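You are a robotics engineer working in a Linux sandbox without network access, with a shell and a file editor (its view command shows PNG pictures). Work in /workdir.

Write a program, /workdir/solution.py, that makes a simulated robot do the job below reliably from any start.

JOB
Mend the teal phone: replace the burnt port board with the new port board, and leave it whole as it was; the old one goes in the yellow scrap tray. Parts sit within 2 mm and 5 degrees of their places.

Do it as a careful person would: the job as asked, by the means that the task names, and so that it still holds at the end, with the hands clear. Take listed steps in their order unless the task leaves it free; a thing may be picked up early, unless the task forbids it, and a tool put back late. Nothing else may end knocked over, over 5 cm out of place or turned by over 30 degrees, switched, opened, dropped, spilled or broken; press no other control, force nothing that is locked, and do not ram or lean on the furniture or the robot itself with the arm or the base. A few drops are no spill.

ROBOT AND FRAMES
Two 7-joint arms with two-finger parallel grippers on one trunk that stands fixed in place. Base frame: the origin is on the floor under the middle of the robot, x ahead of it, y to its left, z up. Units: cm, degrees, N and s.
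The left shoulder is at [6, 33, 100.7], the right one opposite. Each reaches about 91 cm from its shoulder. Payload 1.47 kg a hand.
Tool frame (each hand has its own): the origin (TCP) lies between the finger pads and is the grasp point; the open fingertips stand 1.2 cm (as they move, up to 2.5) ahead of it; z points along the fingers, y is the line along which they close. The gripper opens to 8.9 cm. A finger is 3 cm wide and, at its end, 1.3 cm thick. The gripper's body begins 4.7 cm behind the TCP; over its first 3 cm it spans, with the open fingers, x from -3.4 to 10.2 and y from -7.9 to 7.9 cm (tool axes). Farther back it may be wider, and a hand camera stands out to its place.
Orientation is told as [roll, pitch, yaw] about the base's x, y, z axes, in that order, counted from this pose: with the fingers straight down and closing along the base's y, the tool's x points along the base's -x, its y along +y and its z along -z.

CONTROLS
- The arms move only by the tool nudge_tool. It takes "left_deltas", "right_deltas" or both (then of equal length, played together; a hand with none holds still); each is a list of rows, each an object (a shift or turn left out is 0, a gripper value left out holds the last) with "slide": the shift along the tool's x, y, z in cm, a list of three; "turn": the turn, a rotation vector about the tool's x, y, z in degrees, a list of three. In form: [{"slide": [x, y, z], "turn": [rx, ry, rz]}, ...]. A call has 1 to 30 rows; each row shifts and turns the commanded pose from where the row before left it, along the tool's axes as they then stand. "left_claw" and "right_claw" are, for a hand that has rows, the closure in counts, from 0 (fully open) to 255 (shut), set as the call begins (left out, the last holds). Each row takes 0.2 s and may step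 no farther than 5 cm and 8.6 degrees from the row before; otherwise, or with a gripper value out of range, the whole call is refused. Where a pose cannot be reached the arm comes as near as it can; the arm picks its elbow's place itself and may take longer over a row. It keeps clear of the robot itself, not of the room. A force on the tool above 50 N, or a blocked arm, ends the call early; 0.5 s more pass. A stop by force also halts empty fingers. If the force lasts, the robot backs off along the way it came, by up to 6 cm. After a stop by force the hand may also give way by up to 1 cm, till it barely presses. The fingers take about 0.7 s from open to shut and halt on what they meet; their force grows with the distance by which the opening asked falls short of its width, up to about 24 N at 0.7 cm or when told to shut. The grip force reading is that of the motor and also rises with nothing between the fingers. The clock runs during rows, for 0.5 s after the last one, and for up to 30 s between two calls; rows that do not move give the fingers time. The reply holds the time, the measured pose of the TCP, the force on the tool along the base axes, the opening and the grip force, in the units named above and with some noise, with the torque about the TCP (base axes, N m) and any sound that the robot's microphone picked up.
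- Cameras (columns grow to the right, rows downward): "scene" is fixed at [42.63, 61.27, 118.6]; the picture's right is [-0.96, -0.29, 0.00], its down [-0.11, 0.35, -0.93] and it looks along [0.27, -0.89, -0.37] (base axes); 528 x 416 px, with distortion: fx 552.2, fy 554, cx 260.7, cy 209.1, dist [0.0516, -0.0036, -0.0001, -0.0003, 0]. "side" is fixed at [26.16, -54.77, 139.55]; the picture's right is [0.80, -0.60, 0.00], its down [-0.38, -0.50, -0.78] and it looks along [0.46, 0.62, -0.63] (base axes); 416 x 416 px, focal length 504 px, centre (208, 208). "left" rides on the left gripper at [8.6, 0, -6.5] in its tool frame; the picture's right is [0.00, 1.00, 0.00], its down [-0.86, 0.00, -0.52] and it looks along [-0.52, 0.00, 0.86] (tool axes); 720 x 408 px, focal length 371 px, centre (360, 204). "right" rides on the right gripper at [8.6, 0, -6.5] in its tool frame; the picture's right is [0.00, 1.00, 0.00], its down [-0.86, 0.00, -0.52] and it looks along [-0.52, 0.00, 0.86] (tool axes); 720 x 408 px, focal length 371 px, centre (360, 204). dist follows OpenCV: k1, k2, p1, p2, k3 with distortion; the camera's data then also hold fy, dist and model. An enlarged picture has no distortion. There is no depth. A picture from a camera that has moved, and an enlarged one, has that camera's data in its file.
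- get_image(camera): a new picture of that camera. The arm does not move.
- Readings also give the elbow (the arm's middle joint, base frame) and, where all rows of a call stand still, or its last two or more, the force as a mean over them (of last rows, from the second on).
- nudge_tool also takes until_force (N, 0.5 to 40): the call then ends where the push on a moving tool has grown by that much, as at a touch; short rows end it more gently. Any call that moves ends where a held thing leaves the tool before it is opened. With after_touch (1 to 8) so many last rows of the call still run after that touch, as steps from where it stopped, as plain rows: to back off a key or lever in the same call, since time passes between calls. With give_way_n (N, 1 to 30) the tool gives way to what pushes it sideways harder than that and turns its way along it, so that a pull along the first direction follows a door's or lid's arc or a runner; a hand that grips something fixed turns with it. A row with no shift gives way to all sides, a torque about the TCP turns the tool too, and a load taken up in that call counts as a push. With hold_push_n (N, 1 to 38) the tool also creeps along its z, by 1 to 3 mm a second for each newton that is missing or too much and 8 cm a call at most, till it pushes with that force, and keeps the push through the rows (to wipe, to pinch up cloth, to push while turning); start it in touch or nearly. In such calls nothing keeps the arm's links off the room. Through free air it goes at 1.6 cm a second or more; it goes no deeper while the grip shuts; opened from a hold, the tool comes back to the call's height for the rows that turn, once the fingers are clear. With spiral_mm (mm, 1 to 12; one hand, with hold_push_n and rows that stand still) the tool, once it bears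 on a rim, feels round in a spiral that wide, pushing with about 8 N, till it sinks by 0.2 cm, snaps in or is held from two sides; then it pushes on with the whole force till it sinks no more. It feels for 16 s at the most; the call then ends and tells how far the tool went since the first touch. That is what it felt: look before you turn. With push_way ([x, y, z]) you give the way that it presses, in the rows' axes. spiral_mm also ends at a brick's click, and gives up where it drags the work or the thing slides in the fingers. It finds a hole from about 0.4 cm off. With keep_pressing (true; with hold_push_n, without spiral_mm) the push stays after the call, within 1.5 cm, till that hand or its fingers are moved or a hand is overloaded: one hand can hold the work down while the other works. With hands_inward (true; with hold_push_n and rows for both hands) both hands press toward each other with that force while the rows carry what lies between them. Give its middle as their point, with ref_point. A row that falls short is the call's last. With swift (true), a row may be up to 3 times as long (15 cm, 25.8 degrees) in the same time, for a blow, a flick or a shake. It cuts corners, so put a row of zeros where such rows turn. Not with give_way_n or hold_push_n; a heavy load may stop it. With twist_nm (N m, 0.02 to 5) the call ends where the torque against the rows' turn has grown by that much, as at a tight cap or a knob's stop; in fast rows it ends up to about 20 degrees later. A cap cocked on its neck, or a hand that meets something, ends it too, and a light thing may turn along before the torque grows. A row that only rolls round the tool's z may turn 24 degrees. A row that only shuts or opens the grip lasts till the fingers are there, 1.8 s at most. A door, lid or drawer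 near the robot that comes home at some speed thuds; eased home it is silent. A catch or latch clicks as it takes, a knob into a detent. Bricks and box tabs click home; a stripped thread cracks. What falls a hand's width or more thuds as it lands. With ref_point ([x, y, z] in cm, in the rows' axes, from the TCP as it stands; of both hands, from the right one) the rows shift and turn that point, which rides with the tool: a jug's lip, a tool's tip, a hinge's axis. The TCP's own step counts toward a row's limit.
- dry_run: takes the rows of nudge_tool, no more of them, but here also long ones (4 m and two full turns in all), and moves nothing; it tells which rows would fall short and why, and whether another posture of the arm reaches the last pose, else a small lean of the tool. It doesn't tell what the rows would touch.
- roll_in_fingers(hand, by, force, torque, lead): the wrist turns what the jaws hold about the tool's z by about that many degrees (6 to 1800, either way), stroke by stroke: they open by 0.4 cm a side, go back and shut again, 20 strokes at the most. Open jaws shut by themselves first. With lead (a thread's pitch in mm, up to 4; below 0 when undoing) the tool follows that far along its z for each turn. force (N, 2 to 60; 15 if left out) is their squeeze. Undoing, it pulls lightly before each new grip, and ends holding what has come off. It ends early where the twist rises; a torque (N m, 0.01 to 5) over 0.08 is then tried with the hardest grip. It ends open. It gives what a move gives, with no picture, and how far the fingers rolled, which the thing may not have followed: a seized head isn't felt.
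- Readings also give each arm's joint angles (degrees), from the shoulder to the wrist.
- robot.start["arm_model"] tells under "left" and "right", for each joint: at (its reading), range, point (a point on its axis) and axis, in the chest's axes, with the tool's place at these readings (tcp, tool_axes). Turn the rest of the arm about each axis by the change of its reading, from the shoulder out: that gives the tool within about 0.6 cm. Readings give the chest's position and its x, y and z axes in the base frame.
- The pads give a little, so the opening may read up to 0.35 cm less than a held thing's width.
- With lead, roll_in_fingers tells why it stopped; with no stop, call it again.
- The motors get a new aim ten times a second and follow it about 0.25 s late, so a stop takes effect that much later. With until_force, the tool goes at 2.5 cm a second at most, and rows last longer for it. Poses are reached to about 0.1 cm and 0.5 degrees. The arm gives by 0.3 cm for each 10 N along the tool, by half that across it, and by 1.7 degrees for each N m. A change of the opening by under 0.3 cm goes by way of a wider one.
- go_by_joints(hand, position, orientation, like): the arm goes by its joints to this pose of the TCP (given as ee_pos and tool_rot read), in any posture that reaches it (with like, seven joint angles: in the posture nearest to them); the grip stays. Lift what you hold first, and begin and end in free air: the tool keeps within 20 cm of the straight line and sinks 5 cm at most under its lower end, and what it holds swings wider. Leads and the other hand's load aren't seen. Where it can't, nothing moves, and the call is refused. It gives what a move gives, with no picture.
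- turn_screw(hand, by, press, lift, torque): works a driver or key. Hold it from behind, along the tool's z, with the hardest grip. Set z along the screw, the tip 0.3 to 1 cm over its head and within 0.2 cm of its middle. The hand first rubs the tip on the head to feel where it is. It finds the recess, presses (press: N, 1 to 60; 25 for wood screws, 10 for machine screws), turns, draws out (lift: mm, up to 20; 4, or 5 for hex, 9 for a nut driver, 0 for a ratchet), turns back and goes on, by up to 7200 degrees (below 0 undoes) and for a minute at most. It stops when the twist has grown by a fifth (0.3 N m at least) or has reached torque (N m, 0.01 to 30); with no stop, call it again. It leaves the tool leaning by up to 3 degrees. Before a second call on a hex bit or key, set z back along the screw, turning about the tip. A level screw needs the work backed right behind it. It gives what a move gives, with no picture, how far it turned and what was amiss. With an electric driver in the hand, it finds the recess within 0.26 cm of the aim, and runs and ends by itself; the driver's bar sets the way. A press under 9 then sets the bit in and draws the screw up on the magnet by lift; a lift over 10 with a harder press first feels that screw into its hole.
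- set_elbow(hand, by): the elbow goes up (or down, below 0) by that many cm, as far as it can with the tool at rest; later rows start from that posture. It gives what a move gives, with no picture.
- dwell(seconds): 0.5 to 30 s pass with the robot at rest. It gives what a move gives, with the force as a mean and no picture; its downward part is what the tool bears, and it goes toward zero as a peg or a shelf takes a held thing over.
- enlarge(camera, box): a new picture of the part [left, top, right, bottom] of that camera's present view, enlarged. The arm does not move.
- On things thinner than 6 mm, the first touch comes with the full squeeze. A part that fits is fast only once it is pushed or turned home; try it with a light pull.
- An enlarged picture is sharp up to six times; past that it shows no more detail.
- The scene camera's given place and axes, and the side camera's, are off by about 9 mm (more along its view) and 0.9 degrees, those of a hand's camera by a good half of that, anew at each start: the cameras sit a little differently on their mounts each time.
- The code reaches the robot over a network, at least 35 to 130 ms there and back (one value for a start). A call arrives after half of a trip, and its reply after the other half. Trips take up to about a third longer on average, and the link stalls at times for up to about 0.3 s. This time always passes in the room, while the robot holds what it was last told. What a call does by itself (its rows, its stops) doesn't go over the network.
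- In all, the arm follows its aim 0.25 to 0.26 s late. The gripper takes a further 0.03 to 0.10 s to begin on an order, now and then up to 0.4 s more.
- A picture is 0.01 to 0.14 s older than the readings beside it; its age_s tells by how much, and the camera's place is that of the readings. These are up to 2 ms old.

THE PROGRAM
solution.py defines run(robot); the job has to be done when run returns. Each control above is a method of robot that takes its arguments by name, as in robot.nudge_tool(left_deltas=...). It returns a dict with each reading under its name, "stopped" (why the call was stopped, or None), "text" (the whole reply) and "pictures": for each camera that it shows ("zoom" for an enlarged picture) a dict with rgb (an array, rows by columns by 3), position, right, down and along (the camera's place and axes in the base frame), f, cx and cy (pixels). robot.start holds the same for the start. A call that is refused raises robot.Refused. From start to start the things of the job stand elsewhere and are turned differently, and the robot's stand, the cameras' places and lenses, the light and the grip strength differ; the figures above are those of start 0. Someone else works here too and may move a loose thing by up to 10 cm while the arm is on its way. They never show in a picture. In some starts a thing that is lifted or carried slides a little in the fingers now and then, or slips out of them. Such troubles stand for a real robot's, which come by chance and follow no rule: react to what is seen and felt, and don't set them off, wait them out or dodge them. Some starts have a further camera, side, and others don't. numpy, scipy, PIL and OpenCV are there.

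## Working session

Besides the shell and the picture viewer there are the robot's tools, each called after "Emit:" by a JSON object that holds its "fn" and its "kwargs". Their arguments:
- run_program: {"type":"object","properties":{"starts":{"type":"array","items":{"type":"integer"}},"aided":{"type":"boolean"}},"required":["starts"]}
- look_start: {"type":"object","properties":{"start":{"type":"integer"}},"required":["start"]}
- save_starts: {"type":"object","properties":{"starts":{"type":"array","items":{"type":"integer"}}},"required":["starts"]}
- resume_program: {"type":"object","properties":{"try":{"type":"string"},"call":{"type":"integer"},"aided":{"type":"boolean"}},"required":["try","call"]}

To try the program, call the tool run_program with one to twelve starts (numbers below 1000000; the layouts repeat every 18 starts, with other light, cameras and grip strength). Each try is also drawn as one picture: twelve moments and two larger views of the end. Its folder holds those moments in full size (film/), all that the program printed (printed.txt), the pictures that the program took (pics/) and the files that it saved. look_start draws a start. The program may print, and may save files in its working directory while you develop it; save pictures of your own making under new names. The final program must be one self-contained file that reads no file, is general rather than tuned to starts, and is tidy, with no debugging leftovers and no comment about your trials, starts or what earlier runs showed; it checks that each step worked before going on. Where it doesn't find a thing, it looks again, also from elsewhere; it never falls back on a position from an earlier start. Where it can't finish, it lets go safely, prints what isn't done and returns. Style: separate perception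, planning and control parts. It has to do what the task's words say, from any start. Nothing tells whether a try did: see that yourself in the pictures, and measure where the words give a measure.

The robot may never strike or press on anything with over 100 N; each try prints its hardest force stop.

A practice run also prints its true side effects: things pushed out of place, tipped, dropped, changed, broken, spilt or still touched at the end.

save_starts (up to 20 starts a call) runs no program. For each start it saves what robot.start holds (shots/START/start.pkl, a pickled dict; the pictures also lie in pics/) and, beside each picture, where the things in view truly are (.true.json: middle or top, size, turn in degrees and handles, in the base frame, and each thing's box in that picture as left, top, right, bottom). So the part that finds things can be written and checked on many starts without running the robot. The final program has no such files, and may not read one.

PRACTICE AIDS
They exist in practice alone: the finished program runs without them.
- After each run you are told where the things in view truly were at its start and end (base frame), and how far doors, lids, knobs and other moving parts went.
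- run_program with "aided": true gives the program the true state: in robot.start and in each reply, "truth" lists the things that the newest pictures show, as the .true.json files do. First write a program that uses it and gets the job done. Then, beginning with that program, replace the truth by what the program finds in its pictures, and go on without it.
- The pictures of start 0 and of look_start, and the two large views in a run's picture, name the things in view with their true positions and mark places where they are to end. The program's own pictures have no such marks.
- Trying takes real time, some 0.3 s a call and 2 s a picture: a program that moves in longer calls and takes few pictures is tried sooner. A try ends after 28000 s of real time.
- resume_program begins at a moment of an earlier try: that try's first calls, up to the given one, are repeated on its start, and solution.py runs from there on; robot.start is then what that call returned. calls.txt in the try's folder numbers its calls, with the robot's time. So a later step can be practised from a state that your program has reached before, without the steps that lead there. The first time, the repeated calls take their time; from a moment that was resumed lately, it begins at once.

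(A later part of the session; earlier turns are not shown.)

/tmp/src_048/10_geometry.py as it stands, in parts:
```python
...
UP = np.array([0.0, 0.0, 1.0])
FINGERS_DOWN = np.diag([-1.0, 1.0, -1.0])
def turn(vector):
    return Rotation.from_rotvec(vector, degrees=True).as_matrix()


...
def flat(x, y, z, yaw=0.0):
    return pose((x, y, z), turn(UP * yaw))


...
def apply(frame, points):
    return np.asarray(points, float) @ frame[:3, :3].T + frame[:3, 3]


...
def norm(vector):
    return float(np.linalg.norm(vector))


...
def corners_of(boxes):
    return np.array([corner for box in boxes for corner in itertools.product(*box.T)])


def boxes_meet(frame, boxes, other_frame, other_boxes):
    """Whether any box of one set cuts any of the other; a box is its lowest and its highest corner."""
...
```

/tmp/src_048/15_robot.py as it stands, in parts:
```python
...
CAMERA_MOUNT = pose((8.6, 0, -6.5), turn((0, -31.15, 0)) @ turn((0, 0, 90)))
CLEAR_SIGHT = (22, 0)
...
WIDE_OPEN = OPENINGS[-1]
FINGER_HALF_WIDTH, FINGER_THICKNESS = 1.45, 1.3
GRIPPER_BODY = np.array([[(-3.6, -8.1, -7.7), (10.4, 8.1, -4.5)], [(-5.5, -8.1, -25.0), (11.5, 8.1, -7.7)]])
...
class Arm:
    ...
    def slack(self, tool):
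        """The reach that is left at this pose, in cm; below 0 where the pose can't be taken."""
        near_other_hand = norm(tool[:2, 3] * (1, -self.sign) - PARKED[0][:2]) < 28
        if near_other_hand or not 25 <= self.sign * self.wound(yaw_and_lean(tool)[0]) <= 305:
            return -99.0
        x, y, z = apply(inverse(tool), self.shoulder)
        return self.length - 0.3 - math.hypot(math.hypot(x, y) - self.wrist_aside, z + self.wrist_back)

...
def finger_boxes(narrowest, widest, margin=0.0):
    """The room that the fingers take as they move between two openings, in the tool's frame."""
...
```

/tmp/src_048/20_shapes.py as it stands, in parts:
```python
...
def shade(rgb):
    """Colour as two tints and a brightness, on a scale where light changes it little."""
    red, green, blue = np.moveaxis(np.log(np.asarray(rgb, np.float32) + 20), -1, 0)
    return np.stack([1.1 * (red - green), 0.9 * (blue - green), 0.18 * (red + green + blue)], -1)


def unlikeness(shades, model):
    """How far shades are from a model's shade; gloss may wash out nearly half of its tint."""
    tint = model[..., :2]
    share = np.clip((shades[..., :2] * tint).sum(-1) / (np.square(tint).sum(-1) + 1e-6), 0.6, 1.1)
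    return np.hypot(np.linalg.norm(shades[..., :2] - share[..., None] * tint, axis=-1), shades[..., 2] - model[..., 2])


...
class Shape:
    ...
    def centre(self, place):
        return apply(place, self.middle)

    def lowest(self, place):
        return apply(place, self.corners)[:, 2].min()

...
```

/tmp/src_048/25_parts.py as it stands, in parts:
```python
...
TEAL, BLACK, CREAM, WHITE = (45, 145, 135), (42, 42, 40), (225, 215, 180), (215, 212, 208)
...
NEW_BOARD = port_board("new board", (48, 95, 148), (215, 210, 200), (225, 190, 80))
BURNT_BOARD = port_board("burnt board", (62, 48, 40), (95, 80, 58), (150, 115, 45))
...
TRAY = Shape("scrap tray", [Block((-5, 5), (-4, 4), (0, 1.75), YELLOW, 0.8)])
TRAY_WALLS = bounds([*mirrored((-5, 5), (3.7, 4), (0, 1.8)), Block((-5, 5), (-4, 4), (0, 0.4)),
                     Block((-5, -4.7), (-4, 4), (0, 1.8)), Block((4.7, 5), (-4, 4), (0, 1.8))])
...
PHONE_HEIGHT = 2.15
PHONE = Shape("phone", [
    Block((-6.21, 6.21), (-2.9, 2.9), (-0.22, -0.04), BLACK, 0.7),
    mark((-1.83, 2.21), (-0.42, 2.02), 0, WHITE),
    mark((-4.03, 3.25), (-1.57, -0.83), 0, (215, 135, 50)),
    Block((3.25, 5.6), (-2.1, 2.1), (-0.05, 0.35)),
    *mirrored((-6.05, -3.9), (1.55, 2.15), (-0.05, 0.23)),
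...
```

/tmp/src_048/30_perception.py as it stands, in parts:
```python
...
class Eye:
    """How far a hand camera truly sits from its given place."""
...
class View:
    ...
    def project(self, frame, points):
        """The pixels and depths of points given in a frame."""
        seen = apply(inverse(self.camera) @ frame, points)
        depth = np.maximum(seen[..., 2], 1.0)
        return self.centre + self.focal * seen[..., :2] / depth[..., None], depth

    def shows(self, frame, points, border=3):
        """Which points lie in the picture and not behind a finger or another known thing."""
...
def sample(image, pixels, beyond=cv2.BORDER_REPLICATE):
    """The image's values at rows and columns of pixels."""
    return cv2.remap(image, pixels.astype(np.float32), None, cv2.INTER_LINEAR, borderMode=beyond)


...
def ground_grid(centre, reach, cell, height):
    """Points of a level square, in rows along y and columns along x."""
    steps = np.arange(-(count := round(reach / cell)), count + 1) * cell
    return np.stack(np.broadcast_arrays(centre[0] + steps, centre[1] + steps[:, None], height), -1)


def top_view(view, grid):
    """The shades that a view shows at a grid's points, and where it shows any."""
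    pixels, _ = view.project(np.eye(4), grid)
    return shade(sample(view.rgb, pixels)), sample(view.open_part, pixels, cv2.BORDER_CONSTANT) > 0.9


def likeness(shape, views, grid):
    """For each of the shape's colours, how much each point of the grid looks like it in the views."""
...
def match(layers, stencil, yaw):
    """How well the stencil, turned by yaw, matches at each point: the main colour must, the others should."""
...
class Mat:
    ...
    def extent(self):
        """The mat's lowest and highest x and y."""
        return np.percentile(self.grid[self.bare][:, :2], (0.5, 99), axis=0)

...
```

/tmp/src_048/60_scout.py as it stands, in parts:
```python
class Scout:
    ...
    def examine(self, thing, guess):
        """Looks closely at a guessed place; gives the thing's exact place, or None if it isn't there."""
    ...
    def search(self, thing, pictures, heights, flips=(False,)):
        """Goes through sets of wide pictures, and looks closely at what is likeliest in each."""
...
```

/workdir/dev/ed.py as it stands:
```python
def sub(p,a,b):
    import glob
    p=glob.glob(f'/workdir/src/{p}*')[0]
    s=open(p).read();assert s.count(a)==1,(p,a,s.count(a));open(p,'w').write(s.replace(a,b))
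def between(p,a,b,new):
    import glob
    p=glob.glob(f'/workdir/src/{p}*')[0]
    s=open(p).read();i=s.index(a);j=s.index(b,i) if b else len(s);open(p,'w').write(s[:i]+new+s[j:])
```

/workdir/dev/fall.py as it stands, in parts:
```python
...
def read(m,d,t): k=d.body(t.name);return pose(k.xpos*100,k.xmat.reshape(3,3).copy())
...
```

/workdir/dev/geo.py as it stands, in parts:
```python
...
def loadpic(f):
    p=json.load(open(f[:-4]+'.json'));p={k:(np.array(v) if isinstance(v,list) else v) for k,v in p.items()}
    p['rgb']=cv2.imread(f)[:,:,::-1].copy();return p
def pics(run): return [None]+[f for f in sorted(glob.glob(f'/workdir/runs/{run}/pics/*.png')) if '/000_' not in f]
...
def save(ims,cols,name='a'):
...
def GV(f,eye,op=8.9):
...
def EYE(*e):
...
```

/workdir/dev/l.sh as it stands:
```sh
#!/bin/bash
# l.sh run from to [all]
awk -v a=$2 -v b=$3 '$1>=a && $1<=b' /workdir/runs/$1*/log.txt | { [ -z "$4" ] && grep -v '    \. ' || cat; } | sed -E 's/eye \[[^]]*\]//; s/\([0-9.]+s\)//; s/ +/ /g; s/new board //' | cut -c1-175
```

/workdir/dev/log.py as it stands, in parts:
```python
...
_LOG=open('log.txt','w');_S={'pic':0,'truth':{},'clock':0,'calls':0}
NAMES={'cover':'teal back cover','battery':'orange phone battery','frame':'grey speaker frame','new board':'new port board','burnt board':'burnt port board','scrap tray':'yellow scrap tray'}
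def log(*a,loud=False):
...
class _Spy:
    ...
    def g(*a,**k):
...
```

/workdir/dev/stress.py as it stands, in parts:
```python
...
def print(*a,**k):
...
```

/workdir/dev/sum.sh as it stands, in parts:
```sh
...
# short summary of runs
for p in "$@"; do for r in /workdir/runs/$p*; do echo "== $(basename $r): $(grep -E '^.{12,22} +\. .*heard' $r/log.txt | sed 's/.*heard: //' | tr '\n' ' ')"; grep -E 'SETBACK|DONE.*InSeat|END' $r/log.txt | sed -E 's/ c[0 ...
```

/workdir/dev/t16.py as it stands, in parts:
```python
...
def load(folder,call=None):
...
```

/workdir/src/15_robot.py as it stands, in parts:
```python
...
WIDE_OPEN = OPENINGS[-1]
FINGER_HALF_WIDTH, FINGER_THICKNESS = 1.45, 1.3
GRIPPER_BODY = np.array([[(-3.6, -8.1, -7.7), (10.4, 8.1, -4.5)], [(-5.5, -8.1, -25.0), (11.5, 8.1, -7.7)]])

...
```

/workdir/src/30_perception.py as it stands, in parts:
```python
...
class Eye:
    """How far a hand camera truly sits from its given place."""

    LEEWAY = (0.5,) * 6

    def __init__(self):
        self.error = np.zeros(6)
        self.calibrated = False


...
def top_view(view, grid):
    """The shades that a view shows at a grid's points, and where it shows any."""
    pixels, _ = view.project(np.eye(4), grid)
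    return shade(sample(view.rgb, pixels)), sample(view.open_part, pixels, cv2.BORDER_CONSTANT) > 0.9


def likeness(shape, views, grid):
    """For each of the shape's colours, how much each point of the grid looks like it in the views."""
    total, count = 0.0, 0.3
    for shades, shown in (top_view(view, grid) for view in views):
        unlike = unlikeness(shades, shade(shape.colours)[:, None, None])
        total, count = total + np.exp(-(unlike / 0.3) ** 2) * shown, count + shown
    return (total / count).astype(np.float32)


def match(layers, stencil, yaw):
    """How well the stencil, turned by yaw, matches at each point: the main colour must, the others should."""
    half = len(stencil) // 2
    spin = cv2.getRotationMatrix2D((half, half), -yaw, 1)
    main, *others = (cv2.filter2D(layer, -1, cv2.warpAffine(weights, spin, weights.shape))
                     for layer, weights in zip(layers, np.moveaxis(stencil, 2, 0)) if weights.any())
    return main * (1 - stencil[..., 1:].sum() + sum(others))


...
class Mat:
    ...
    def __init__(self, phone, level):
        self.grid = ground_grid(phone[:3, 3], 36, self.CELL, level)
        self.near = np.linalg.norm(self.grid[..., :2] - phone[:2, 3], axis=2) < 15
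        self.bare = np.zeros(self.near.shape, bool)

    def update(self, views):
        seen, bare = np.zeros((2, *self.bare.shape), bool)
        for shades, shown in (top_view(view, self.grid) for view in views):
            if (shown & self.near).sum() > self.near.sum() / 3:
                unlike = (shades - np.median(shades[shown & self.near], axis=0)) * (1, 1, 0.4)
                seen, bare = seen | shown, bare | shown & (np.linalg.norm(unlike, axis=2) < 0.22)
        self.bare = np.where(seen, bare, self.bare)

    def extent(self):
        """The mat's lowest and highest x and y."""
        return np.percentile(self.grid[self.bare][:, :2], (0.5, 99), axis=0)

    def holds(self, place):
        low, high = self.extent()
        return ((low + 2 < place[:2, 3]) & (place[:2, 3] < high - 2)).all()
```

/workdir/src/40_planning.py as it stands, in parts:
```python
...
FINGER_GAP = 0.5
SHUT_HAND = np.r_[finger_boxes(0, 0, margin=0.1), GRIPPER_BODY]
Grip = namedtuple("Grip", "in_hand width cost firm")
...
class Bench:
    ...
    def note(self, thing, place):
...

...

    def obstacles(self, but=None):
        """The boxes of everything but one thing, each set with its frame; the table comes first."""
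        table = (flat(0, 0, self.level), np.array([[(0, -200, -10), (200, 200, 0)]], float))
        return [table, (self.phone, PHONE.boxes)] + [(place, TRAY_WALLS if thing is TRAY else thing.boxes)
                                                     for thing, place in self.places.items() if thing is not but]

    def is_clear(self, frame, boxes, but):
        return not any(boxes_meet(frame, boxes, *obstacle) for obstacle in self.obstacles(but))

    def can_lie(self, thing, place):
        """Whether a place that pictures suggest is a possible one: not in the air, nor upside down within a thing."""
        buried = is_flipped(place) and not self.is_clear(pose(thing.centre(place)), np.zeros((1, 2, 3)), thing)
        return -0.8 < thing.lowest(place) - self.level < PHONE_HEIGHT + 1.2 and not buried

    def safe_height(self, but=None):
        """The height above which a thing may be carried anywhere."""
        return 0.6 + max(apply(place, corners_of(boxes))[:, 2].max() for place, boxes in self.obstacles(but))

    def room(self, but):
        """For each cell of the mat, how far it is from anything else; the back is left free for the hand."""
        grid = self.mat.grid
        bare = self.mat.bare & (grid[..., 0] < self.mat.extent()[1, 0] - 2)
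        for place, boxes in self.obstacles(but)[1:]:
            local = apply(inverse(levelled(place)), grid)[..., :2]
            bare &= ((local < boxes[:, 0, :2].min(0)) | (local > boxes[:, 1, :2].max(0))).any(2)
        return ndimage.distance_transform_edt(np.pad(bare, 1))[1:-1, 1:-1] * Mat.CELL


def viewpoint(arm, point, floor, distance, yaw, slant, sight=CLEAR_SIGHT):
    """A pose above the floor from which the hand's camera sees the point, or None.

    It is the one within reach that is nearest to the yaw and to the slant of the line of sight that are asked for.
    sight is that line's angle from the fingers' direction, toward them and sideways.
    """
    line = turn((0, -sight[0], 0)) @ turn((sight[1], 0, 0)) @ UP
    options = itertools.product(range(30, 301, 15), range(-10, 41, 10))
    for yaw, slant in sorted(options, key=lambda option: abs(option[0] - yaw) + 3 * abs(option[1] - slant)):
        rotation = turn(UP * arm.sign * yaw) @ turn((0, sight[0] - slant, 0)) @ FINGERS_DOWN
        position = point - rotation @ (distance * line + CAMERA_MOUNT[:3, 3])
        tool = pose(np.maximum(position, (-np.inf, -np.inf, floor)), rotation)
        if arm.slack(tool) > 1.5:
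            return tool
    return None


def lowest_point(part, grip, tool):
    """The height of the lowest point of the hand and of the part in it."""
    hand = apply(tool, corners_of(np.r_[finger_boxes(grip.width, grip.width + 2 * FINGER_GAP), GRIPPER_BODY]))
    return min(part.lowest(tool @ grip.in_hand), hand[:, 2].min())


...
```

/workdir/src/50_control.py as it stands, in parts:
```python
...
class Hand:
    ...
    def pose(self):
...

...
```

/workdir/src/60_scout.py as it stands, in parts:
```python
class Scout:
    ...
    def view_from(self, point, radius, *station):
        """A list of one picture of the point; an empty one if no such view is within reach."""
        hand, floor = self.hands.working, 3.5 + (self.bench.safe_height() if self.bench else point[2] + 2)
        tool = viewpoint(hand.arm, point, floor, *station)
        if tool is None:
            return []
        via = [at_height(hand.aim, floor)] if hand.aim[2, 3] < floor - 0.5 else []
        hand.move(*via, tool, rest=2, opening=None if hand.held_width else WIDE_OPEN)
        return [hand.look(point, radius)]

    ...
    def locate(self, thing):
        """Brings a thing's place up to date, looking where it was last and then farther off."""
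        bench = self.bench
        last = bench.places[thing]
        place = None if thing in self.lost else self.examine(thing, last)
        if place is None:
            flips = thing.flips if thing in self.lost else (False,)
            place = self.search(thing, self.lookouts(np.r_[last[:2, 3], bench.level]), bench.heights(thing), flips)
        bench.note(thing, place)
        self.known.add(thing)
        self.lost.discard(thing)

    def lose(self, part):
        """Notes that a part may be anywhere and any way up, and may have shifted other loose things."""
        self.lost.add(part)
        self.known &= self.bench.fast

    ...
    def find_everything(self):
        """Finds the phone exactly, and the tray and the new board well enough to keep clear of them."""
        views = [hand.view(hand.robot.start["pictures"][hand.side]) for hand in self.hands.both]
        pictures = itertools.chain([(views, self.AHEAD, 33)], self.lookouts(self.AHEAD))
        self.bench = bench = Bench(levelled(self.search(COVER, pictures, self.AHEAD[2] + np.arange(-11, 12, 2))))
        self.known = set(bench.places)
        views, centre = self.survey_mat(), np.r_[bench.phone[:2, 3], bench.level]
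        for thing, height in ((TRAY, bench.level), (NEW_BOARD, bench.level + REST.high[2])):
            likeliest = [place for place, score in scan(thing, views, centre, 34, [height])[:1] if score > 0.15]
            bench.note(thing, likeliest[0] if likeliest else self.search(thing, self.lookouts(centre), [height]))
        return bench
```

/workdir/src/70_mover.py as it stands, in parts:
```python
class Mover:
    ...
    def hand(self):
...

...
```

```bash
cd /workdir && cat dev/show.py | head -30; grep -A60 'DROP burnt' runs/054_start207/log.txt | grep -v '    \. ' | sed -E 's/eye \[[^]]*\]//; s/\([0-9.]+s\)//; s/ +/ /g; s/burnt board //' | cut -c1-150 | head -14; dev/l.sh 054_start200 353 370 all; grep -n -B3 'passed its limit' runs/054_start200/log.txt | tail -6 | cut -c1-200; cd dev; python show.py 054_start208 3 39 40 45 46
```

```text
from geo import *
P=pics(sys.argv[1]);ims=[]
w=int(sys.argv[2])
for p in sys.argv[3:]:
    im=cv2.resize(loadpic(P[int(p)])['rgb'],(1440//w,816//w),interpolation=cv2.INTER_AREA);cv2.putText(im,p,(4,16),0,.6,(255,255,0),2);ims.append(im)
save(ims,w)
 301.9 c189 p60 DROP InTray [67.38 -2.4 77.26] y-90.0 t0.0
 301.9 c189 p60 SETBACK in advance x
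 311.1 c196 p63 identify scrap tray q0.94 [ 75.5 -17.98 74.17] y90.0 t0.0 
 315.3 c200 p65 scan 8 0.50 [68.13 -2.65 74.59] y150.0 t180.0 | 0.33 [60.07 -0.11 74.59] y0.0 t180.0 | 0.29 [60.07 3.11 74.59] y0.0 t180.0 
 324.6 c206 p68 identify q0.72 [67.97 -2.78 75. ] y154.9 t160.6 
 324.6 c206 p68 plan_move InTray drag left [67.73 -1.59 77.46] y-71.7 t180.0 -> [69.31 1.53 77.46] y-71.7 t180.0 
 336.1 c210 p70 plan_move InTray drag left [67.73 -1.59 77.46] y-71.7 t180.0 -> [69.31 1.53 77.46] y-71.7 t180.0 
 346.5 c211 p70 go_to right (34, 42, 103, 90) 
 348.9 c212 p70 go_to left (52, 20, 100, 90) 
 358.4 c218 p73 identify q0.80 [67.94 -2.78 74.92] y155.1 t160.4 
 358.4 c218 p73 plan_move InTray drag right [68.42 -1.95 77.39] y18.4 t180.0 -> [68.27 0.54 77.39] y18.4 t180.0 
 371.7 c220 p73 go_to left (34, 42, 103, 90) 
 373.5 c221 p73 go_to right (52, 20, 100, 90) 
 381.9 c227 p76 identify q0.72 [67.98 -2.77 75. ] y-25.6 t161.7 
 353.8 c224 p84 . r 11 [48.95, 4.1, 84.2] [0.0, -8.3, 164.9] F [-0.2, -1.0, 0.0] w 8.9 0.0 
 353.8 c225 p85 identify burnt board q0.75 [50.81 6.17 75.84] y-0.0 t180.0 
 356.9 c226 p85 . r 3 [46.8, 4.18, 95.2] [-0.1, -8.2, 165.0] F [-0.7, 0.6, -1.1] w 8.9 0.0 
 360.8 c227 p85 . r 0 [34.01, -41.99, 102.99] [-0.1, 0.0, -89.9] F [0.5, 0.7, -0.1] w 8.9 0.0 
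 360.8 c227 p85 go_to right (34, 42, 103, 90) 
 362.6 c228 p85 . l 0 [52.02, 19.96, 99.94] [0.0, 0.0, 89.9] F [0.2, 0.1, 0.2] w 8.87 0.0 
 362.6 c228 p85 go_to left (52, 20, 100, 90) 
 365.4 c229 p85 . l 11 [77.19, 9.99, 84.12] [-1.5, 21.0, 118.9] F [-5.1, 0.9, 1.2] w 8.76 0.0 stopped in row 10 (left hand): the force on the tool passed 
 365.4 c229 p85 SETBACK in advance stopped in row 10 (left hand): the force on the tool passed its limit at 50 N (the readings are from after the stop); the commanded pose is 
 366.3 c230 p85 . l 2 [77.08, 9.99, 85.06] [-1.1, 21.0, 118.9] F [-3.4, 0.4, 0.9] w 8.89 0.0 
 367.4 c231 p85 . l 2 [75.14, 10.25, 91.97] [-1.2, 21.0, 118.8] F [0.1, 0.6, -0.1] w 8.89 0.1 
 369.1 c232 p85 . l 0 [51.98, 20.0, 99.99] [-0.4, 0.1, 90.1] F [0.0, -0.7, 0.2] w 8.89 0.1 
 369.1 c232 p85 go_to left (52, 20, 100, 90) 
195: 365.4 c229 p85 SETBACK in advance stopped in row 10 (left hand): the force on the tool passed its limit at 50 N (the readings are from after the stop); the commanded pose is now the measured one
--
273- 515.7 c329 p130     . r 4 [72.34, -7.39, 88.96] [-0.3, 21.9, -179.5] F [-1.1, -0.4, 0.5] w 8.89 0.3 
274- 515.7 c330 p131 scan burnt board 8 0.19 [85.93 -1.61 74.18] y0.0 t0.0 | 0.18 [85.24 -7.13 76.33] y0.0 t0.0 | 0.16 [85.93  0.47 74.18] y0.0 t0.0 (0.4s)
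275- 519.6 c331 p131     . r 11 [80.27, -6.84, 85.13] [2.4, 33.6, -137.7] F [-9.0, 1.6, 4.6] w 8.51 0.1 stopped in row 10 (right hand): the force on the tool passed
276: 519.6 c331 p131 SETBACK in advance stopped in row 10 (right hand): the force on the tool passed its limit at 50 N (the readings are from after the stop); the commanded pose is now the measured on
```

View /workdir/pics/a.png

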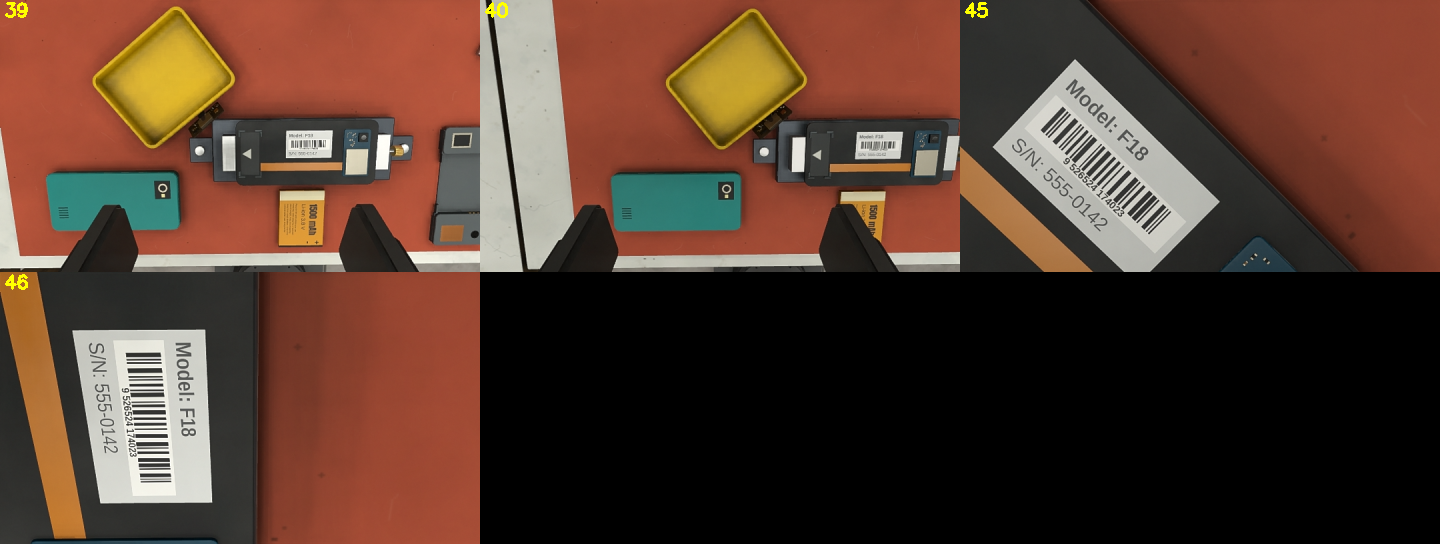

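```bash
cd /workdir/dev && cat geo.py | head -40; cat > /tmp/t.py <<'E'
import sys;sys.path.insert(0,'/workdir/dev')
from geo import *
ims=[]
for run,ps,pt in (('054_start200',(48,49),(54.2,8.6,76.6)),('054_start203',(47,48),(68.3,9.6,76.6)),('054_start208',(39,40),(71,15.1,74.9)),('054_start207',(64,65),(68,-2.8,74.8))):
    P=pics(run)
    for p in ps:
        q=loadpic(P[p]);d=np.array(pt)-q['position'];u=int(q['cx']+q['f']*d@q['right']/(d@q['along']));v=int(q['cy']+q['f']*d@q['down']/(d@q['along']))
        im=np.pad(q['rgb'],((90,90),(90,90),(0,0)))[v+30:v+150,u:u+180];ims.append(cv2.resize((255*(im/255.)**.7).astype(np.uint8),None,fx=2,fy=2,interpolation=cv2.INTER_CUBIC))
save(ims,4)
E
python /tmp/t.py
```

```text
import json,glob,sys,pickle,time
for f in sorted(glob.glob('/workdir/src/[1-4]*.py')): exec(open(f).read())
np.set_printoptions(suppress=True,precision=3,linewidth=170)
def loadpic(f):
    p=json.load(open(f[:-4]+'.json'));p={k:(np.array(v) if isinstance(v,list) else v) for k,v in p.items()}
    p['rgb']=cv2.imread(f)[:,:,::-1].copy();return p
def pics(run): return [None]+[f for f in sorted(glob.glob(f'/workdir/runs/{run}/pics/*.png')) if '/000_' not in f]
def draw(v,shape,place,span=.1):
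    e=find_edges(v,shape,place,span);im=np.ascontiguousarray(v.rgb.astype('u1'))
    px=v.project(place,shape.points[e.index])[0];g=edge_gaps(e,shape,place)[0]
    for p,f,d in zip(px,e.found,g): cv2.circle(im,(int(p[0]*16),int(p[1]*16)),24,(0,255,0) if f and abs(d)<.03 else ((255,255,0) if f else (255,0,255)),-1,cv2.LINE_AA,4)
    return im
def save(ims,cols,name='a'):
    ims=list(ims)+[ims[0]*0]*(-len(ims)%cols)
    cv2.imwrite(f'/workdir/pics/{name}.png',np.vstack([np.hstack(ims[i:i+cols]) for i in range(0,len(ims),cols)])[:,:,::-1])
def dims(shape,pairs,span=.12):
    "refit each block's faces; pairs = (view, place)"
    rows=[]
    for v,place in pairs:
        e=find_edges(v,shape,place,span);g,J=edge_gaps(e,shape,place)
        rows+=[(i,gg,j[:3],f) for i,gg,j,f in zip(e.index,g,J,e.found)]
    owner=np.concatenate([np.full(len(outline(B,min(.3,shape.radius/16))[0])*(1+(B.z[0]!=B.z[1])),b) for b,B in enumerate(shape.blocks)])
    for b,B in enumerate(shape.blocks):
        A=[];y=[];n=0
        for i,g,j,f in rows:
            if owner[i]!=b: continue
            n+=1
            if not f: continue
            a=np.zeros(6);o=shape.outward[i];ax=int(abs(o[1])>.5);a[2*ax+int(o[ax]>0)]=j[ax];a[4+int(shape.face[i]>0)]=j[2];A.append(a);y.append(-g)
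        if not A: continue
        A=np.array(A);y=np.array(y);x=np.zeros(6)
        for s in (.1,.05,.03,.02,.02):
            w=s*s/(s*s+(A@x-y)**2)**2;x=np.linalg.solve(A.T*w@A+np.eye(6)/.05**2,A.T*w@y)
        print('  ',b,(np.array(B[:3]).ravel()+x).round(3),'d',x.round(2),'found %.2f in %.2f res %.3f'%(len(y)/n,(abs(A@x-y)<.03).sum()/n,np.median(abs(A@x-y))))
def campose(p):
    u,_,vt=np.linalg.svd(np.c_[p['right'],p['down'],p['along']]);return pose(p['position'],u@vt)
def GV(f,eye,op=8.9):
    p=loadpic(f) if isinstance(f,str) else f
    return View(p,campose(p)@inverse(CAMERA_MOUNT),eye,op)
def EYE(*e):
```

View /workdir/pics/a.png

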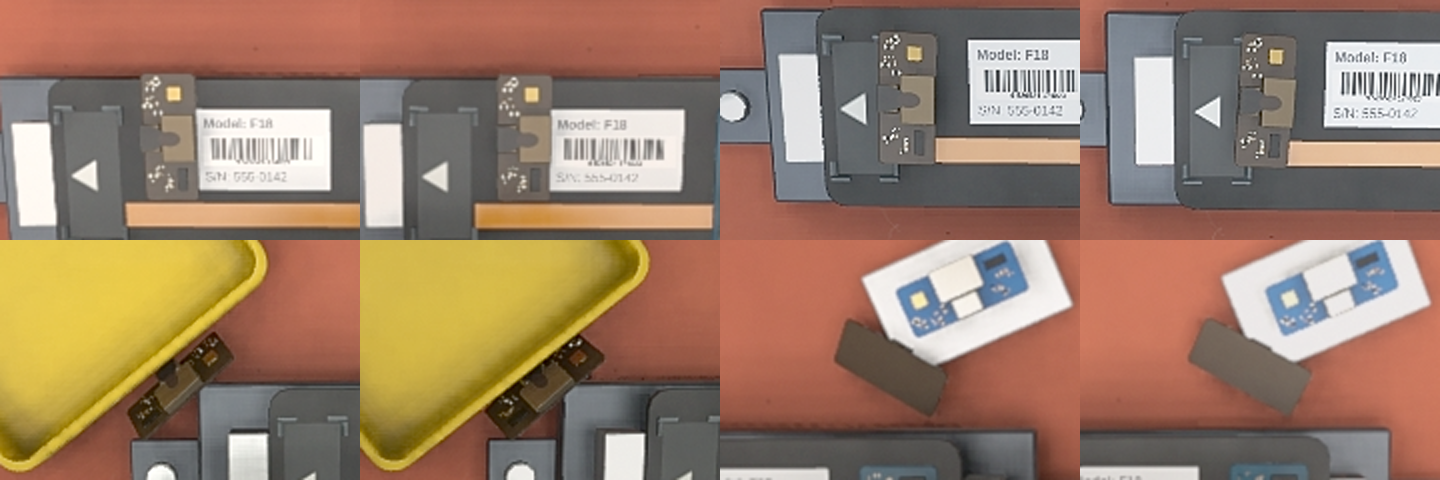

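```bash
cd /workdir/dev && sed -n '40,60p' geo.py; cat > /tmp/t.py <<'E'
import sys,re;sys.path.insert(0,'/workdir/dev')
from geo import *
def med(v,fr,pts):
    ok=v.shows(fr,pts)
    if ok.mean()<.5: return None
    return np.median(shade(sample(v.rgb,v.project(fr,pts[ok])[0][None]))[0],0)
G=lambda x,y,z:np.array([(a,b,z) for a in np.linspace(*x,8) for b in np.linspace(*y,8)])
for r in sorted(glob.glob('/workdir/runs/04[89]*')+glob.glob('/workdir/runs/054*')):
    run=r.split('/')[-1];P=pics(run);L=open(r+'/log.txt').read().splitlines();o=run[9:]
    if len(P)<5: continue
    for name,sh,pts in (('burnt board',BURNT_BOARD,np.r_[G((-.6,0),(-1.7,-.8),.11),G((-.1,.6),(.75,1.05),.11)]),('new board',NEW_BOARD,G((-1.7,-1.1),(-1.5,1.5),0))):
        for l in L:
            m=re.search(r' p(\d+) identify %s q\S+ \[(.*?)\] y(\S+) t0.0 eye \[(.*?)\]'%name,l)
            if m and (float(m[2].split()[2])>76.2 if sh is NEW_BOARD else 74.5<float(m[2].split()[2])<74.7):
                pl=flat(*map(float,m[2].split()),float(m[3]));e=EYE(*map(float,m[4].split(',')))
                if sh is NEW_BOARD: pts=G((1.1,2.2),(-.4,2),0)
                o+=' '+name[0]+' '+' '.join(str(med(GV(P[int(m[1])-k],e),pl,pts).round(2)) for k in (0,1));break
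    print(o)
print(shade(BURNT_BOARD.colours),shade(BLACK))
E
python /tmp/t.py | tr -s ' '
```

```text
def EYE(*e):
    y=Eye();y.error=np.array(e,float);return y
def ps(p): return '%s y%.0f t%.0f'%(p[:3,3].round(2),yaw_of(p),tilt_of(p))
39 b [ 0.14 -0.11 2.32] [ 0.13 -0.09 2.34] n [ 0.03 -0.04 2.24] [ 0.04 -0.04 2.16]
42 b [ 0.16 -0.13 2.29] [ 0.12 -0.09 2.52] n [ 0.01 -0.03 2.33] [ 0.01 -0.03 2.34]
49 b [ 0.08 -0.08 2.36] [ 0.1 -0.08 2.38] n [-0.02 -0.01 2.25] [-0.02 -0.01 2.29]
53 b [ 0.07 -0.06 2.32] [ 0.05 -0.04 2.43] n [-0.06 0.03 2.2 ] [-0.06 0.03 2.27]
58 b [ 0.19 -0.14 2.34] [ 0.17 -0.11 2.43] n [ 0.06 -0.05 2.29] [ 0.06 -0.05 2.24]
63 b [ 0.17 -0.12 2.44] [ 0.16 -0.1 2.51] n [ 0.04 -0.03 2.32] [ 0.04 -0.04 2.31]
100 b [ 0.14 -0.09 2.4 ] [ 0.1 -0.07 2.49] n [-0.01 -0.01 2.28] [-0.01 -0.01 2.31]
101 b [ 0.17 -0.12 2.34] [ 0.13 -0.09 2.45] n [-0.01 -0.02 2.31] [-0. -0.02 2.29]Traceback (most recent call last):
  File "/tmp/t.py", line 17, in <module>
    o+=' '+name[0]+' '+' '.join(str(med(GV(P[int(m[1])-k],e),pl,pts).round(2)) for k in (0,1));break
                       ~~~~~~~~^^^^^^^^^^^^^^^^^^^^^^^^^^^^^^^^^^^^^^^^^^^^^^^^^^^^^^^^^^^^^^^
  File "/tmp/t.py", line 17, in <genexpr>
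    o+=' '+name[0]+' '+' '.join(str(med(GV(P[int(m[1])-k],e),pl,pts).round(2)) for k in (0,1));break
                                    ^^^^^^^^^^^^^^^^^^^^^^^^^^^^^^^^^^^^^^
AttributeError: 'NoneType' object has no attribute 'round'
```

```bash
cd /workdir/dev && cat > /tmp/t.py <<'E'
import sys,re;sys.path.insert(0,'/workdir/dev')
from geo import *
rows=[]
for r in sorted(glob.glob('/workdir/runs/04[89]*')+glob.glob('/workdir/runs/054*')):
    run=r.split('/')[-1];P=pics(run);L=open(r+'/log.txt').read().splitlines()
    S=pickle.load(open(r+'/states.pkl','rb'));d=pickle.loads(S[max(S)]);ph=d['phone']
    for l in L:
        m=re.search(r' p(\d+) identify new board q\S+ \[(.*?)\] y(\S+) t0.0 eye \[(.*?)\]',l)
        if m and float(m[2].split()[2])>76.2:
            f=P[int(m[1])-1];e=EYE(*map(float,m[4].split(',')));v=GV(f,e)
            pts=np.array([(a,b,0) for a in np.linspace(-3.8,-2.7,8) for b in np.linspace(-.4,2,8)]);ok=v.shows(ph,pts)
            k=np.median(shade(sample(v.rgb,v.project(ph,pts[ok])[0][None]))[0],0)
            i=np.argmin([norm(h[1]-e.error) for h in d['hands']]);side=('left','right')[i]
            F=[g for g in P[1:] if g.endswith(side+'.png') and loadpic(g)['position'][2]>100]
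            if not F: break
            v=GV(F[-1],e);s=shade(v.rgb);fin=s[(cv2.erode(1-v.open_part,np.ones((25,25)))>0)&(s[...,2]<2.4)]
            sh,ok=top_view(v,ground_grid(ph[:3,3],14,.5,74.2))
            rows.append(np.r_[k,np.median(fin,0),np.median(sh[ok],0)]);break
R=np.array(rows);print(len(R),'black',R[:,:3].mean(0),R[:,:3].std(0));print('fing-black',(R[:,3:6]-R[:,:3]).mean(0),(R[:,3:6]-R[:,:3]).std(0));print('mat-black',(R[:,6:]-R[:,:3]).mean(0),(R[:,6:]-R[:,:3]).std(0))
E
python /tmp/t.py
```

```text
Traceback (most recent call last):
  File "/tmp/t.py", line 12, in <module>
    k=np.median(shade(sample(v.rgb,v.project(ph,pts[ok])[0][None]))[0],0)
                      ~~~~~~^^^^^^^^^^^^^^^^^^^^^^^^^^^^^^^^^^^^^^
  File "<string>", line 55, in sample
cv2.error: OpenCV(4.12.0) /io/opencv/modules/imgproc/src/imgwarp.cpp:1703: error: (-215:Assertion failed) !_map1.empty() in function 'remap'
```

```bash
cd /workdir/dev && sed -i 's/;ok=v.shows(ph,pts)$/;ok=v.shows(ph,pts)\n            if ok.sum()<5: break/' /tmp/t.py && python /tmp/t.py
```

```text
17 black [-0.004 -0.009  2.274] [0.032 0.029 0.046]
fing-black [ 0.06  -0.032 -0.08 ] [0.008 0.002 0.038]
mat-black [ 0.699 -0.203  0.328] [0.015 0.005 0.03 ]
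```

```bash
cd /workdir && python - <<'E'
import json,glob
for n in (2,4):
  for f in glob.glob(f'shots/{n}/pics/*.true.json'):
    d=json.load(open(f));T=d if isinstance(d,list) else d.get('things',d)
    for t in T:
        if 'leaflet' in t['name'] or 'carton' in t['name']: print(n,{k:v for k,v in t.items() if k!='box'})
    
E
dev/l.sh 054_start207 380 1020 | grep -v -E 'go_to|scan|scrap tray' | awk '!/plan_move/ || $0!~prev {print} {prev=substr($0,18,50); gsub(/[][]/,".",prev)}' | sed -E 's/ c[0-9]+ p/ p/; s/burnt board //; s/plan_move InTray //; s/ t180.0//g; s/SETBACK in advance//' | cut -c1-120 | head -50
```

```text
 381.9 p76 identify q0.72 [67.98 -2.77 75. ] y-25.6 t161.7 
 381.9 p76 drag left [67.74 -1.58 77.46] y-72.1 -> [69.34 1.54 77.46] y-72.1 
 404.4 p79 identify q0.80 [67.95 -2.8 74.9 ] y-25.1 t160.4 
 404.4 p79 drag right [68.43 -1.97 77.36] y18.2 -> [68.29 0.53 77.36] y18.2 
 429.0 p82 identify q0.71 [67.96 -2.77 74.93] y-25.5 t161.4 
 429.0 p82 drag right [68.45 -1.94 77.39] y17.9 -> [68.32 0.55 77.39] y17.9 
 438.6 p83 fit q0.79 [-0. 0.05 0.47] 
 469.0 p91 identify q0.75 [67.98 -2.59 74.88] y156.5 t163.2 
 469.0 p91 drag right [68.42 -1.74 77.34] y20.3 -> [69.04 -0.38 77.34] y20.3 
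 492.1 p94 fit q0.80 [ 0.01 -0.02 0.23] 
 521.1 p102 identify q0.74 [68.04 -2.54 74.86] y-20.0 t163.1 
 521.1 p102 drag right [68.43 -1.66 77.32] y-21.2 -> [68.97 -0.27 77.32] y-21.2 
 586.0 p105 fit q0.66 [0. 0.02 0.05] 
 619.0 p113 identify q0.76 [67.85 -2.22 74.8 ] y158.9 t164.9 
 619.0 p113 drag right [67.9 -2.24 77.26] y-66.2 -> [ 69.43 -12.1 77.26] y-36.2 
 651.1 p116 fit q0.72 [ 0.02 -0.01 -0.17] 
 690.5 p124 identify q0.70 [ 69.23 -12.13 74.92] y-172.1 t157.0 
 690.5 p124 shove right [ 72.06 -11.75 76.73] y7.7 -> [ 69.97 -12.04 76.73] y7.7 
 704.2 p127 fit q0.74 [ 0.02 -0.01 -1.3 ] 
 734.1 p135 identify q0.71 [ 69.18 -12.18 74.89] y-172.0 t156.7 
 734.1 p135 shove right [68.75 -8.35 77.1 ] y97.8 -> [ 69.02 -10.33 77.1 ] y97.8 
 748.3 p138 fit q0.80 [ 0.03 -0.01 0.33] 
 780.0 p146 identify q0.74 [ 69.27 -13.52 74.76] y-175.0 t172.7 
 780.0 p146 InTray right w1.6 cost 11 tool [ 69. -13.67 77.11] yaw -265 lean [-4. -7.] -> [ 77.64 -21.12 75. ] y-80.7 
 783.8 p147 fit q0.70 [ 0.02 -0. -0.51] 
 792.2 p147  the fingers met something beside the burnt board
 802.0 p150 identify q0.77 [ 69.28 -13.49 74.67] y-174.0 
 802.0 p150 InTray right w1.6 cost 9 tool [ 69.28 -13.46 76.97] yaw -84 lean [7. 1.] -> [ 77.64 -21.12 75. ] y99.3 
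 809.4 p151 fit q0.70 [ 0.01 -0.07 -0.29] 
 817.4 p151  the fingers met something beside the burnt board
 827.2 p154 identify q0.74 [ 69.28 -13.46 74.66] y-174.0 
 827.2 p154 InTray right w1.6 cost 9 tool [ 69.28 -13.49 76.95] yaw -264 lean [-7. -1.] -> [ 77.64 -21.12 75. ] y-80.7 
 832.7 p155 fit q0.73 [-0.04 0. 0.01] 
 837.1 p155  the fingers met something beside the burnt board
 846.8 p158 identify q0.82 [ 69.3 -13.48 74.59] y-174.0 
 846.8 p158 InTray right w1.6 cost 9 tool [ 69.31 -13.51 76.89] yaw -84 lean [-7. -1.] -> [ 77.64 -21.12 75. ] y-125.7 
 855.5 p159 fit q0.71 [ 0.02 -0.09 -0.07] 
 861.2 p159  the fingers met something beside the burnt board
 871.0 p162 identify q0.78 [ 69.31 -13.48 74.59] y-174.1 
 871.0 p162 InTray right w1.6 cost 9 tool [ 69.31 -13.44 76.89] yaw -84 lean [7. 1.] -> [ 77.64 -21.12 75. ] y99.3 
 875.0 p163 fit q0.81 [ 0.03 -0.03 -0.12] 
 883.1 p163  the fingers met something beside the burnt board
 892.9 p166 identify q0.82 [ 69.22 -13.52 74.58] y-173.9 
 892.9 p166 InTray right w1.6 cost 9 tool [ 69.22 -13.55 76.88] yaw -264 lean [-7. -1.] -> [ 77.64 -21.12 75. ] y-80.7 
 899.3 p167 fit q0.80 [ 0.01 0.04 -0.02] 
 904.3 p167  the fingers met something beside the burnt board
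 914.1 p170 identify q0.77 [ 69.21 -13.55 74.6 ] y6.2 
 914.1 p170 InTray right w1.6 cost 16 tool [ 69.1 -12.58 76.9 ] yaw -264 lean [-7. -1.] -> [ 77.64 -21.12 75. ] y99.3 
 918.0 p171 fit q0.80 [ 0.01 -0.02 -0.09] 
 924.6 p171  the fingers met something beside the burnt board
```

```bash
cd /workdir && python - <<'E'
import sys;sys.path.insert(0,'/workdir/dev')
from ed import *
sub('15',"FINGER_HALF_WIDTH, FINGER_THICKNESS = 1.45, 1.3\n","FINGER_HALF_WIDTH, FINGER_THICKNESS, FINGER_COLOUR = 1.45, 1.3, (43, 40, 37)\n")
sub('30','''    """How far a hand camera truly sits from its given place."""
''','''    """How far a hand camera truly sits from its given place, and the colour cast that it has."""
''')
sub('30',"""        self.error = np.zeros(6)
        self.calibrated = False
""","""        self.error, self.cast = np.zeros(6), np.zeros(3)
        self.calibrated = False

    def balance(self, view):
        \"\"\"Learns the cast from the fingers in a wide picture.\"\"\"
        shades = shade(view.rgb[cv2.erode(1 - view.open_part, np.ones((25, 25))) > 0])
        self.cast = (np.median(shades, axis=0) - shade(FINGER_COLOUR)) * (1, 1, 0)
""")
sub('30',"    return shade(sample(view.rgb, pixels)), sample(","    return shade(sample(view.rgb, pixels)) - view.eye.cast, sample(")
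between('30','def likeness(','def match(','''def likeness(shape, views, grid):
    """For each of the shape's colours, how much each point of the grid looks like it in the views.

    A dull colour has to show some of its tint, as that is all that tells it from grey or black.
    """
    total, count, models = 0.0, 0.3, shade(shape.colours)[:, None, None]
    for shades, shown in (top_view(view, grid) for view in views):
        tinted = np.clip(1 + 60 * ((shades - 0.45 * models) * models)[..., :2].sum(-1), 0, 1)
        total, count = total + np.exp(-(unlikeness(shades, models) / 0.3) ** 2) * tinted * shown, count + shown
    return (total / count).astype(np.float32)


''')
between('30','        self.bare = np.zeros(self.near','    def update','''        self.bare = np.zeros(self.near.shape, bool)
        self.low, self.high = self.grid[0, 0, :2], self.grid[-1, -1, :2]

''')
between('30','        self.bare = np.where(seen',None,'''        self.bare = np.where(seen, bare, self.bare)
        if self.bare.any():
            self.low, self.high = np.percentile(self.grid[self.bare][:, :2], (0.5, 99), axis=0)

    def holds(self, place):
        return ((self.low + 2 < place[:2, 3]) & (place[:2, 3] < self.high - 2)).all()


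''')
sub('40',"SHUT_HAND = np.r_[finger_boxes(0, 0, margin=0.1), GRIPPER_BODY]","SHUT_HAND, OPEN_HAND = (np.r_[finger_boxes(opening, opening, margin=0.1), GRIPPER_BODY] for opening in (0, WIDE_OPEN))")
between('40','    def obstacles(','    def room(','''    def obstacles(self, but=None):
        """The boxes of the phone and of the loose things but one, each set with its frame."""
        return [(self.phone, PHONE.boxes)] + [(place, TRAY_WALLS if thing is TRAY else thing.boxes)
                                              for thing, place in self.places.items() if thing is not but]

    def is_clear(self, frame, boxes, but=None):
        """Whether the boxes miss every obstacle, the table, and the room behind the mat, where tall things stand."""
        corners = apply(frame, corners_of(boxes))
        return (corners[:, 2].min() > self.level and corners[:, 0].max() < self.mat.high[0] + 12
                and not any(boxes_meet(frame, boxes, *obstacle) for obstacle in self.obstacles(but)))

    def can_lie(self, thing, place):
        """Whether a place that pictures suggest is a possible one: neither in the air nor within the phone."""
        buried = boxes_meet(pose(thing.centre(place) + 0.1 * UP), np.zeros((1, 2, 3)), self.phone, PHONE.boxes)
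        return -0.8 < thing.lowest(place) - self.level < PHONE_HEIGHT + 1.2 and not buried

    def neighbours(self, part):
        """The loose things that lie within a finger's width of the part."""
        return [thing for thing, place in self.places.items() if thing is not part and thing not in self.fast
                and boxes_meet(self.places[part], np.array([(part.low - 3, part.high + 3)]), place, thing.boxes)]

    def safe_height(self, but=None):
        """The height above which a thing may be carried anywhere."""
        return 0.6 + max(apply(place, corners_of(boxes))[:, 2].max() for place, boxes in self.obstacles(but))

''')
sub('40',"self.mat.extent()[1, 0] - 2)\n        for place, boxes in self.obstacles(but)[1:]:","self.mat.high[0] - 2)\n        for place, boxes in self.obstacles(but):")
between('40','def viewpoint(','def lowest_point(','''def viewpoints(arm, point, floor, distance, yaw, slant, sight=CLEAR_SIGHT):
    """Poses within reach and above the floor from which the hand's camera sees the point.

    The first is nearest to the yaw and to the slant of the line of sight that are asked for.
    sight is that line's angle from the fingers' direction, toward them and sideways.
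    """
    line = turn((0, -sight[0], 0)) @ turn((sight[1], 0, 0)) @ UP
    options = itertools.product(range(30, 301, 15), range(-10, 41, 10))
    for yaw, slant in sorted(options, key=lambda option: abs(option[0] - yaw) + 3 * abs(option[1] - slant)):
        rotation = turn(UP * arm.sign * yaw) @ turn((0, sight[0] - slant, 0)) @ FINGERS_DOWN
        position = point - rotation @ (distance * line + CAMERA_MOUNT[:3, 3])
        tool = pose(np.maximum(position, (-np.inf, -np.inf, floor)), rotation)
        if arm.slack(tool) > 1.5:
            yield tool


''')
sub('60',"""        tool = viewpoint(hand.arm, point, floor, *station)
""","""        tool = next((tool for tool in viewpoints(hand.arm, point, floor, *station)
                     if not self.bench or self.bench.is_clear(tool, OPEN_HAND)), None)
""")
sub('60',"""        bench.note(thing, place)
        self.known.add(thing)
        self.lost.discard(thing)
""","""        bench.note(thing, place)
        for other in bench.neighbours(thing) if thing in self.lost else ():
            if other not in self.known and (place := self.examine(other, bench.places[other])) is not None:
                bench.note(other, place)
                self.known.add(other)
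        self.known.add(thing)
        self.lost.discard(thing)
""")
sub('60',"""        views = [hand.view(hand.robot.start["pictures"][hand.side]) for hand in self.hands.both]
""","""        views = [hand.view(hand.robot.start["pictures"][hand.side]) for hand in self.hands.both]
        for view in views:
            view.eye.balance(view)
""")
E
grep -n "corners_of" src/10*; grep -n "extent\|viewpoint(\|obstacles(" dev/*.py | cut -c1-120; cd dev; cat > /tmp/t.py <<'E'
import sys,re;sys.path.insert(0,'/workdir/dev')
from geo import *
rows=[]
for r in sorted(glob.glob('/workdir/runs/04[89]*')+glob.glob('/workdir/runs/054*')):
    run=r.split('/')[-1];P=pics(run);L=open(r+'/log.txt').read().splitlines()
    S=pickle.load(open(r+'/states.pkl','rb'));d=pickle.loads(S[max(S)]);ph=d['phone']
    for l in L:
        m=re.search(r' p(\d+) identify new board q\S+ \[(.*?)\] y(\S+) t0.0 eye \[(.*?)\]',l)
        if m and float(m[2].split()[2])>76.2:
            f=P[int(m[1])-1];e=EYE(*map(float,m[4].split(',')));v=GV(f,e)
            pts=np.array([(a,b,0) for a in np.linspace(-3.8,-2.7,8) for b in np.linspace(-.4,2,8)]);ok=v.shows(ph,pts)
            if ok.sum()<5: break
            k=np.median(shade(sample(v.rgb,v.project(ph,pts[ok])[0][None]))[0],0)
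            i=np.argmin([norm(h[1]-e.error) for h in d['hands']]);side=('left','right')[i]
            e=Eye();e.balance(GV(r+'/pics/000_%s.png'%side,e));rows.append(k-e.cast);break
R=np.array(rows);print(len(R),R.mean(0),R.std(0),R.min(0),R.max(0))
E
python /tmp/t.py
```

```text
111:def corners_of(boxes):
dev/fall4.py:6:    lo,hi=b.mat.extent();cv2.rectangle(im,*px(np.array([lo,hi])).tolist(),(255,200,200),1)
dev/fall4.py:9:    for f,B in b.obstacles(p)[1:]: bx(f,B,(120,120,120))
dev/t17.py:4:P=b.places[p];print(P,b.mat.extent(),p.lowest(P))
22 [ 0.019 -0.017  2.278] [0.008 0.007 0.043] [-0.003 -0.031  2.157] [0.034 0.001 2.35 ]
```

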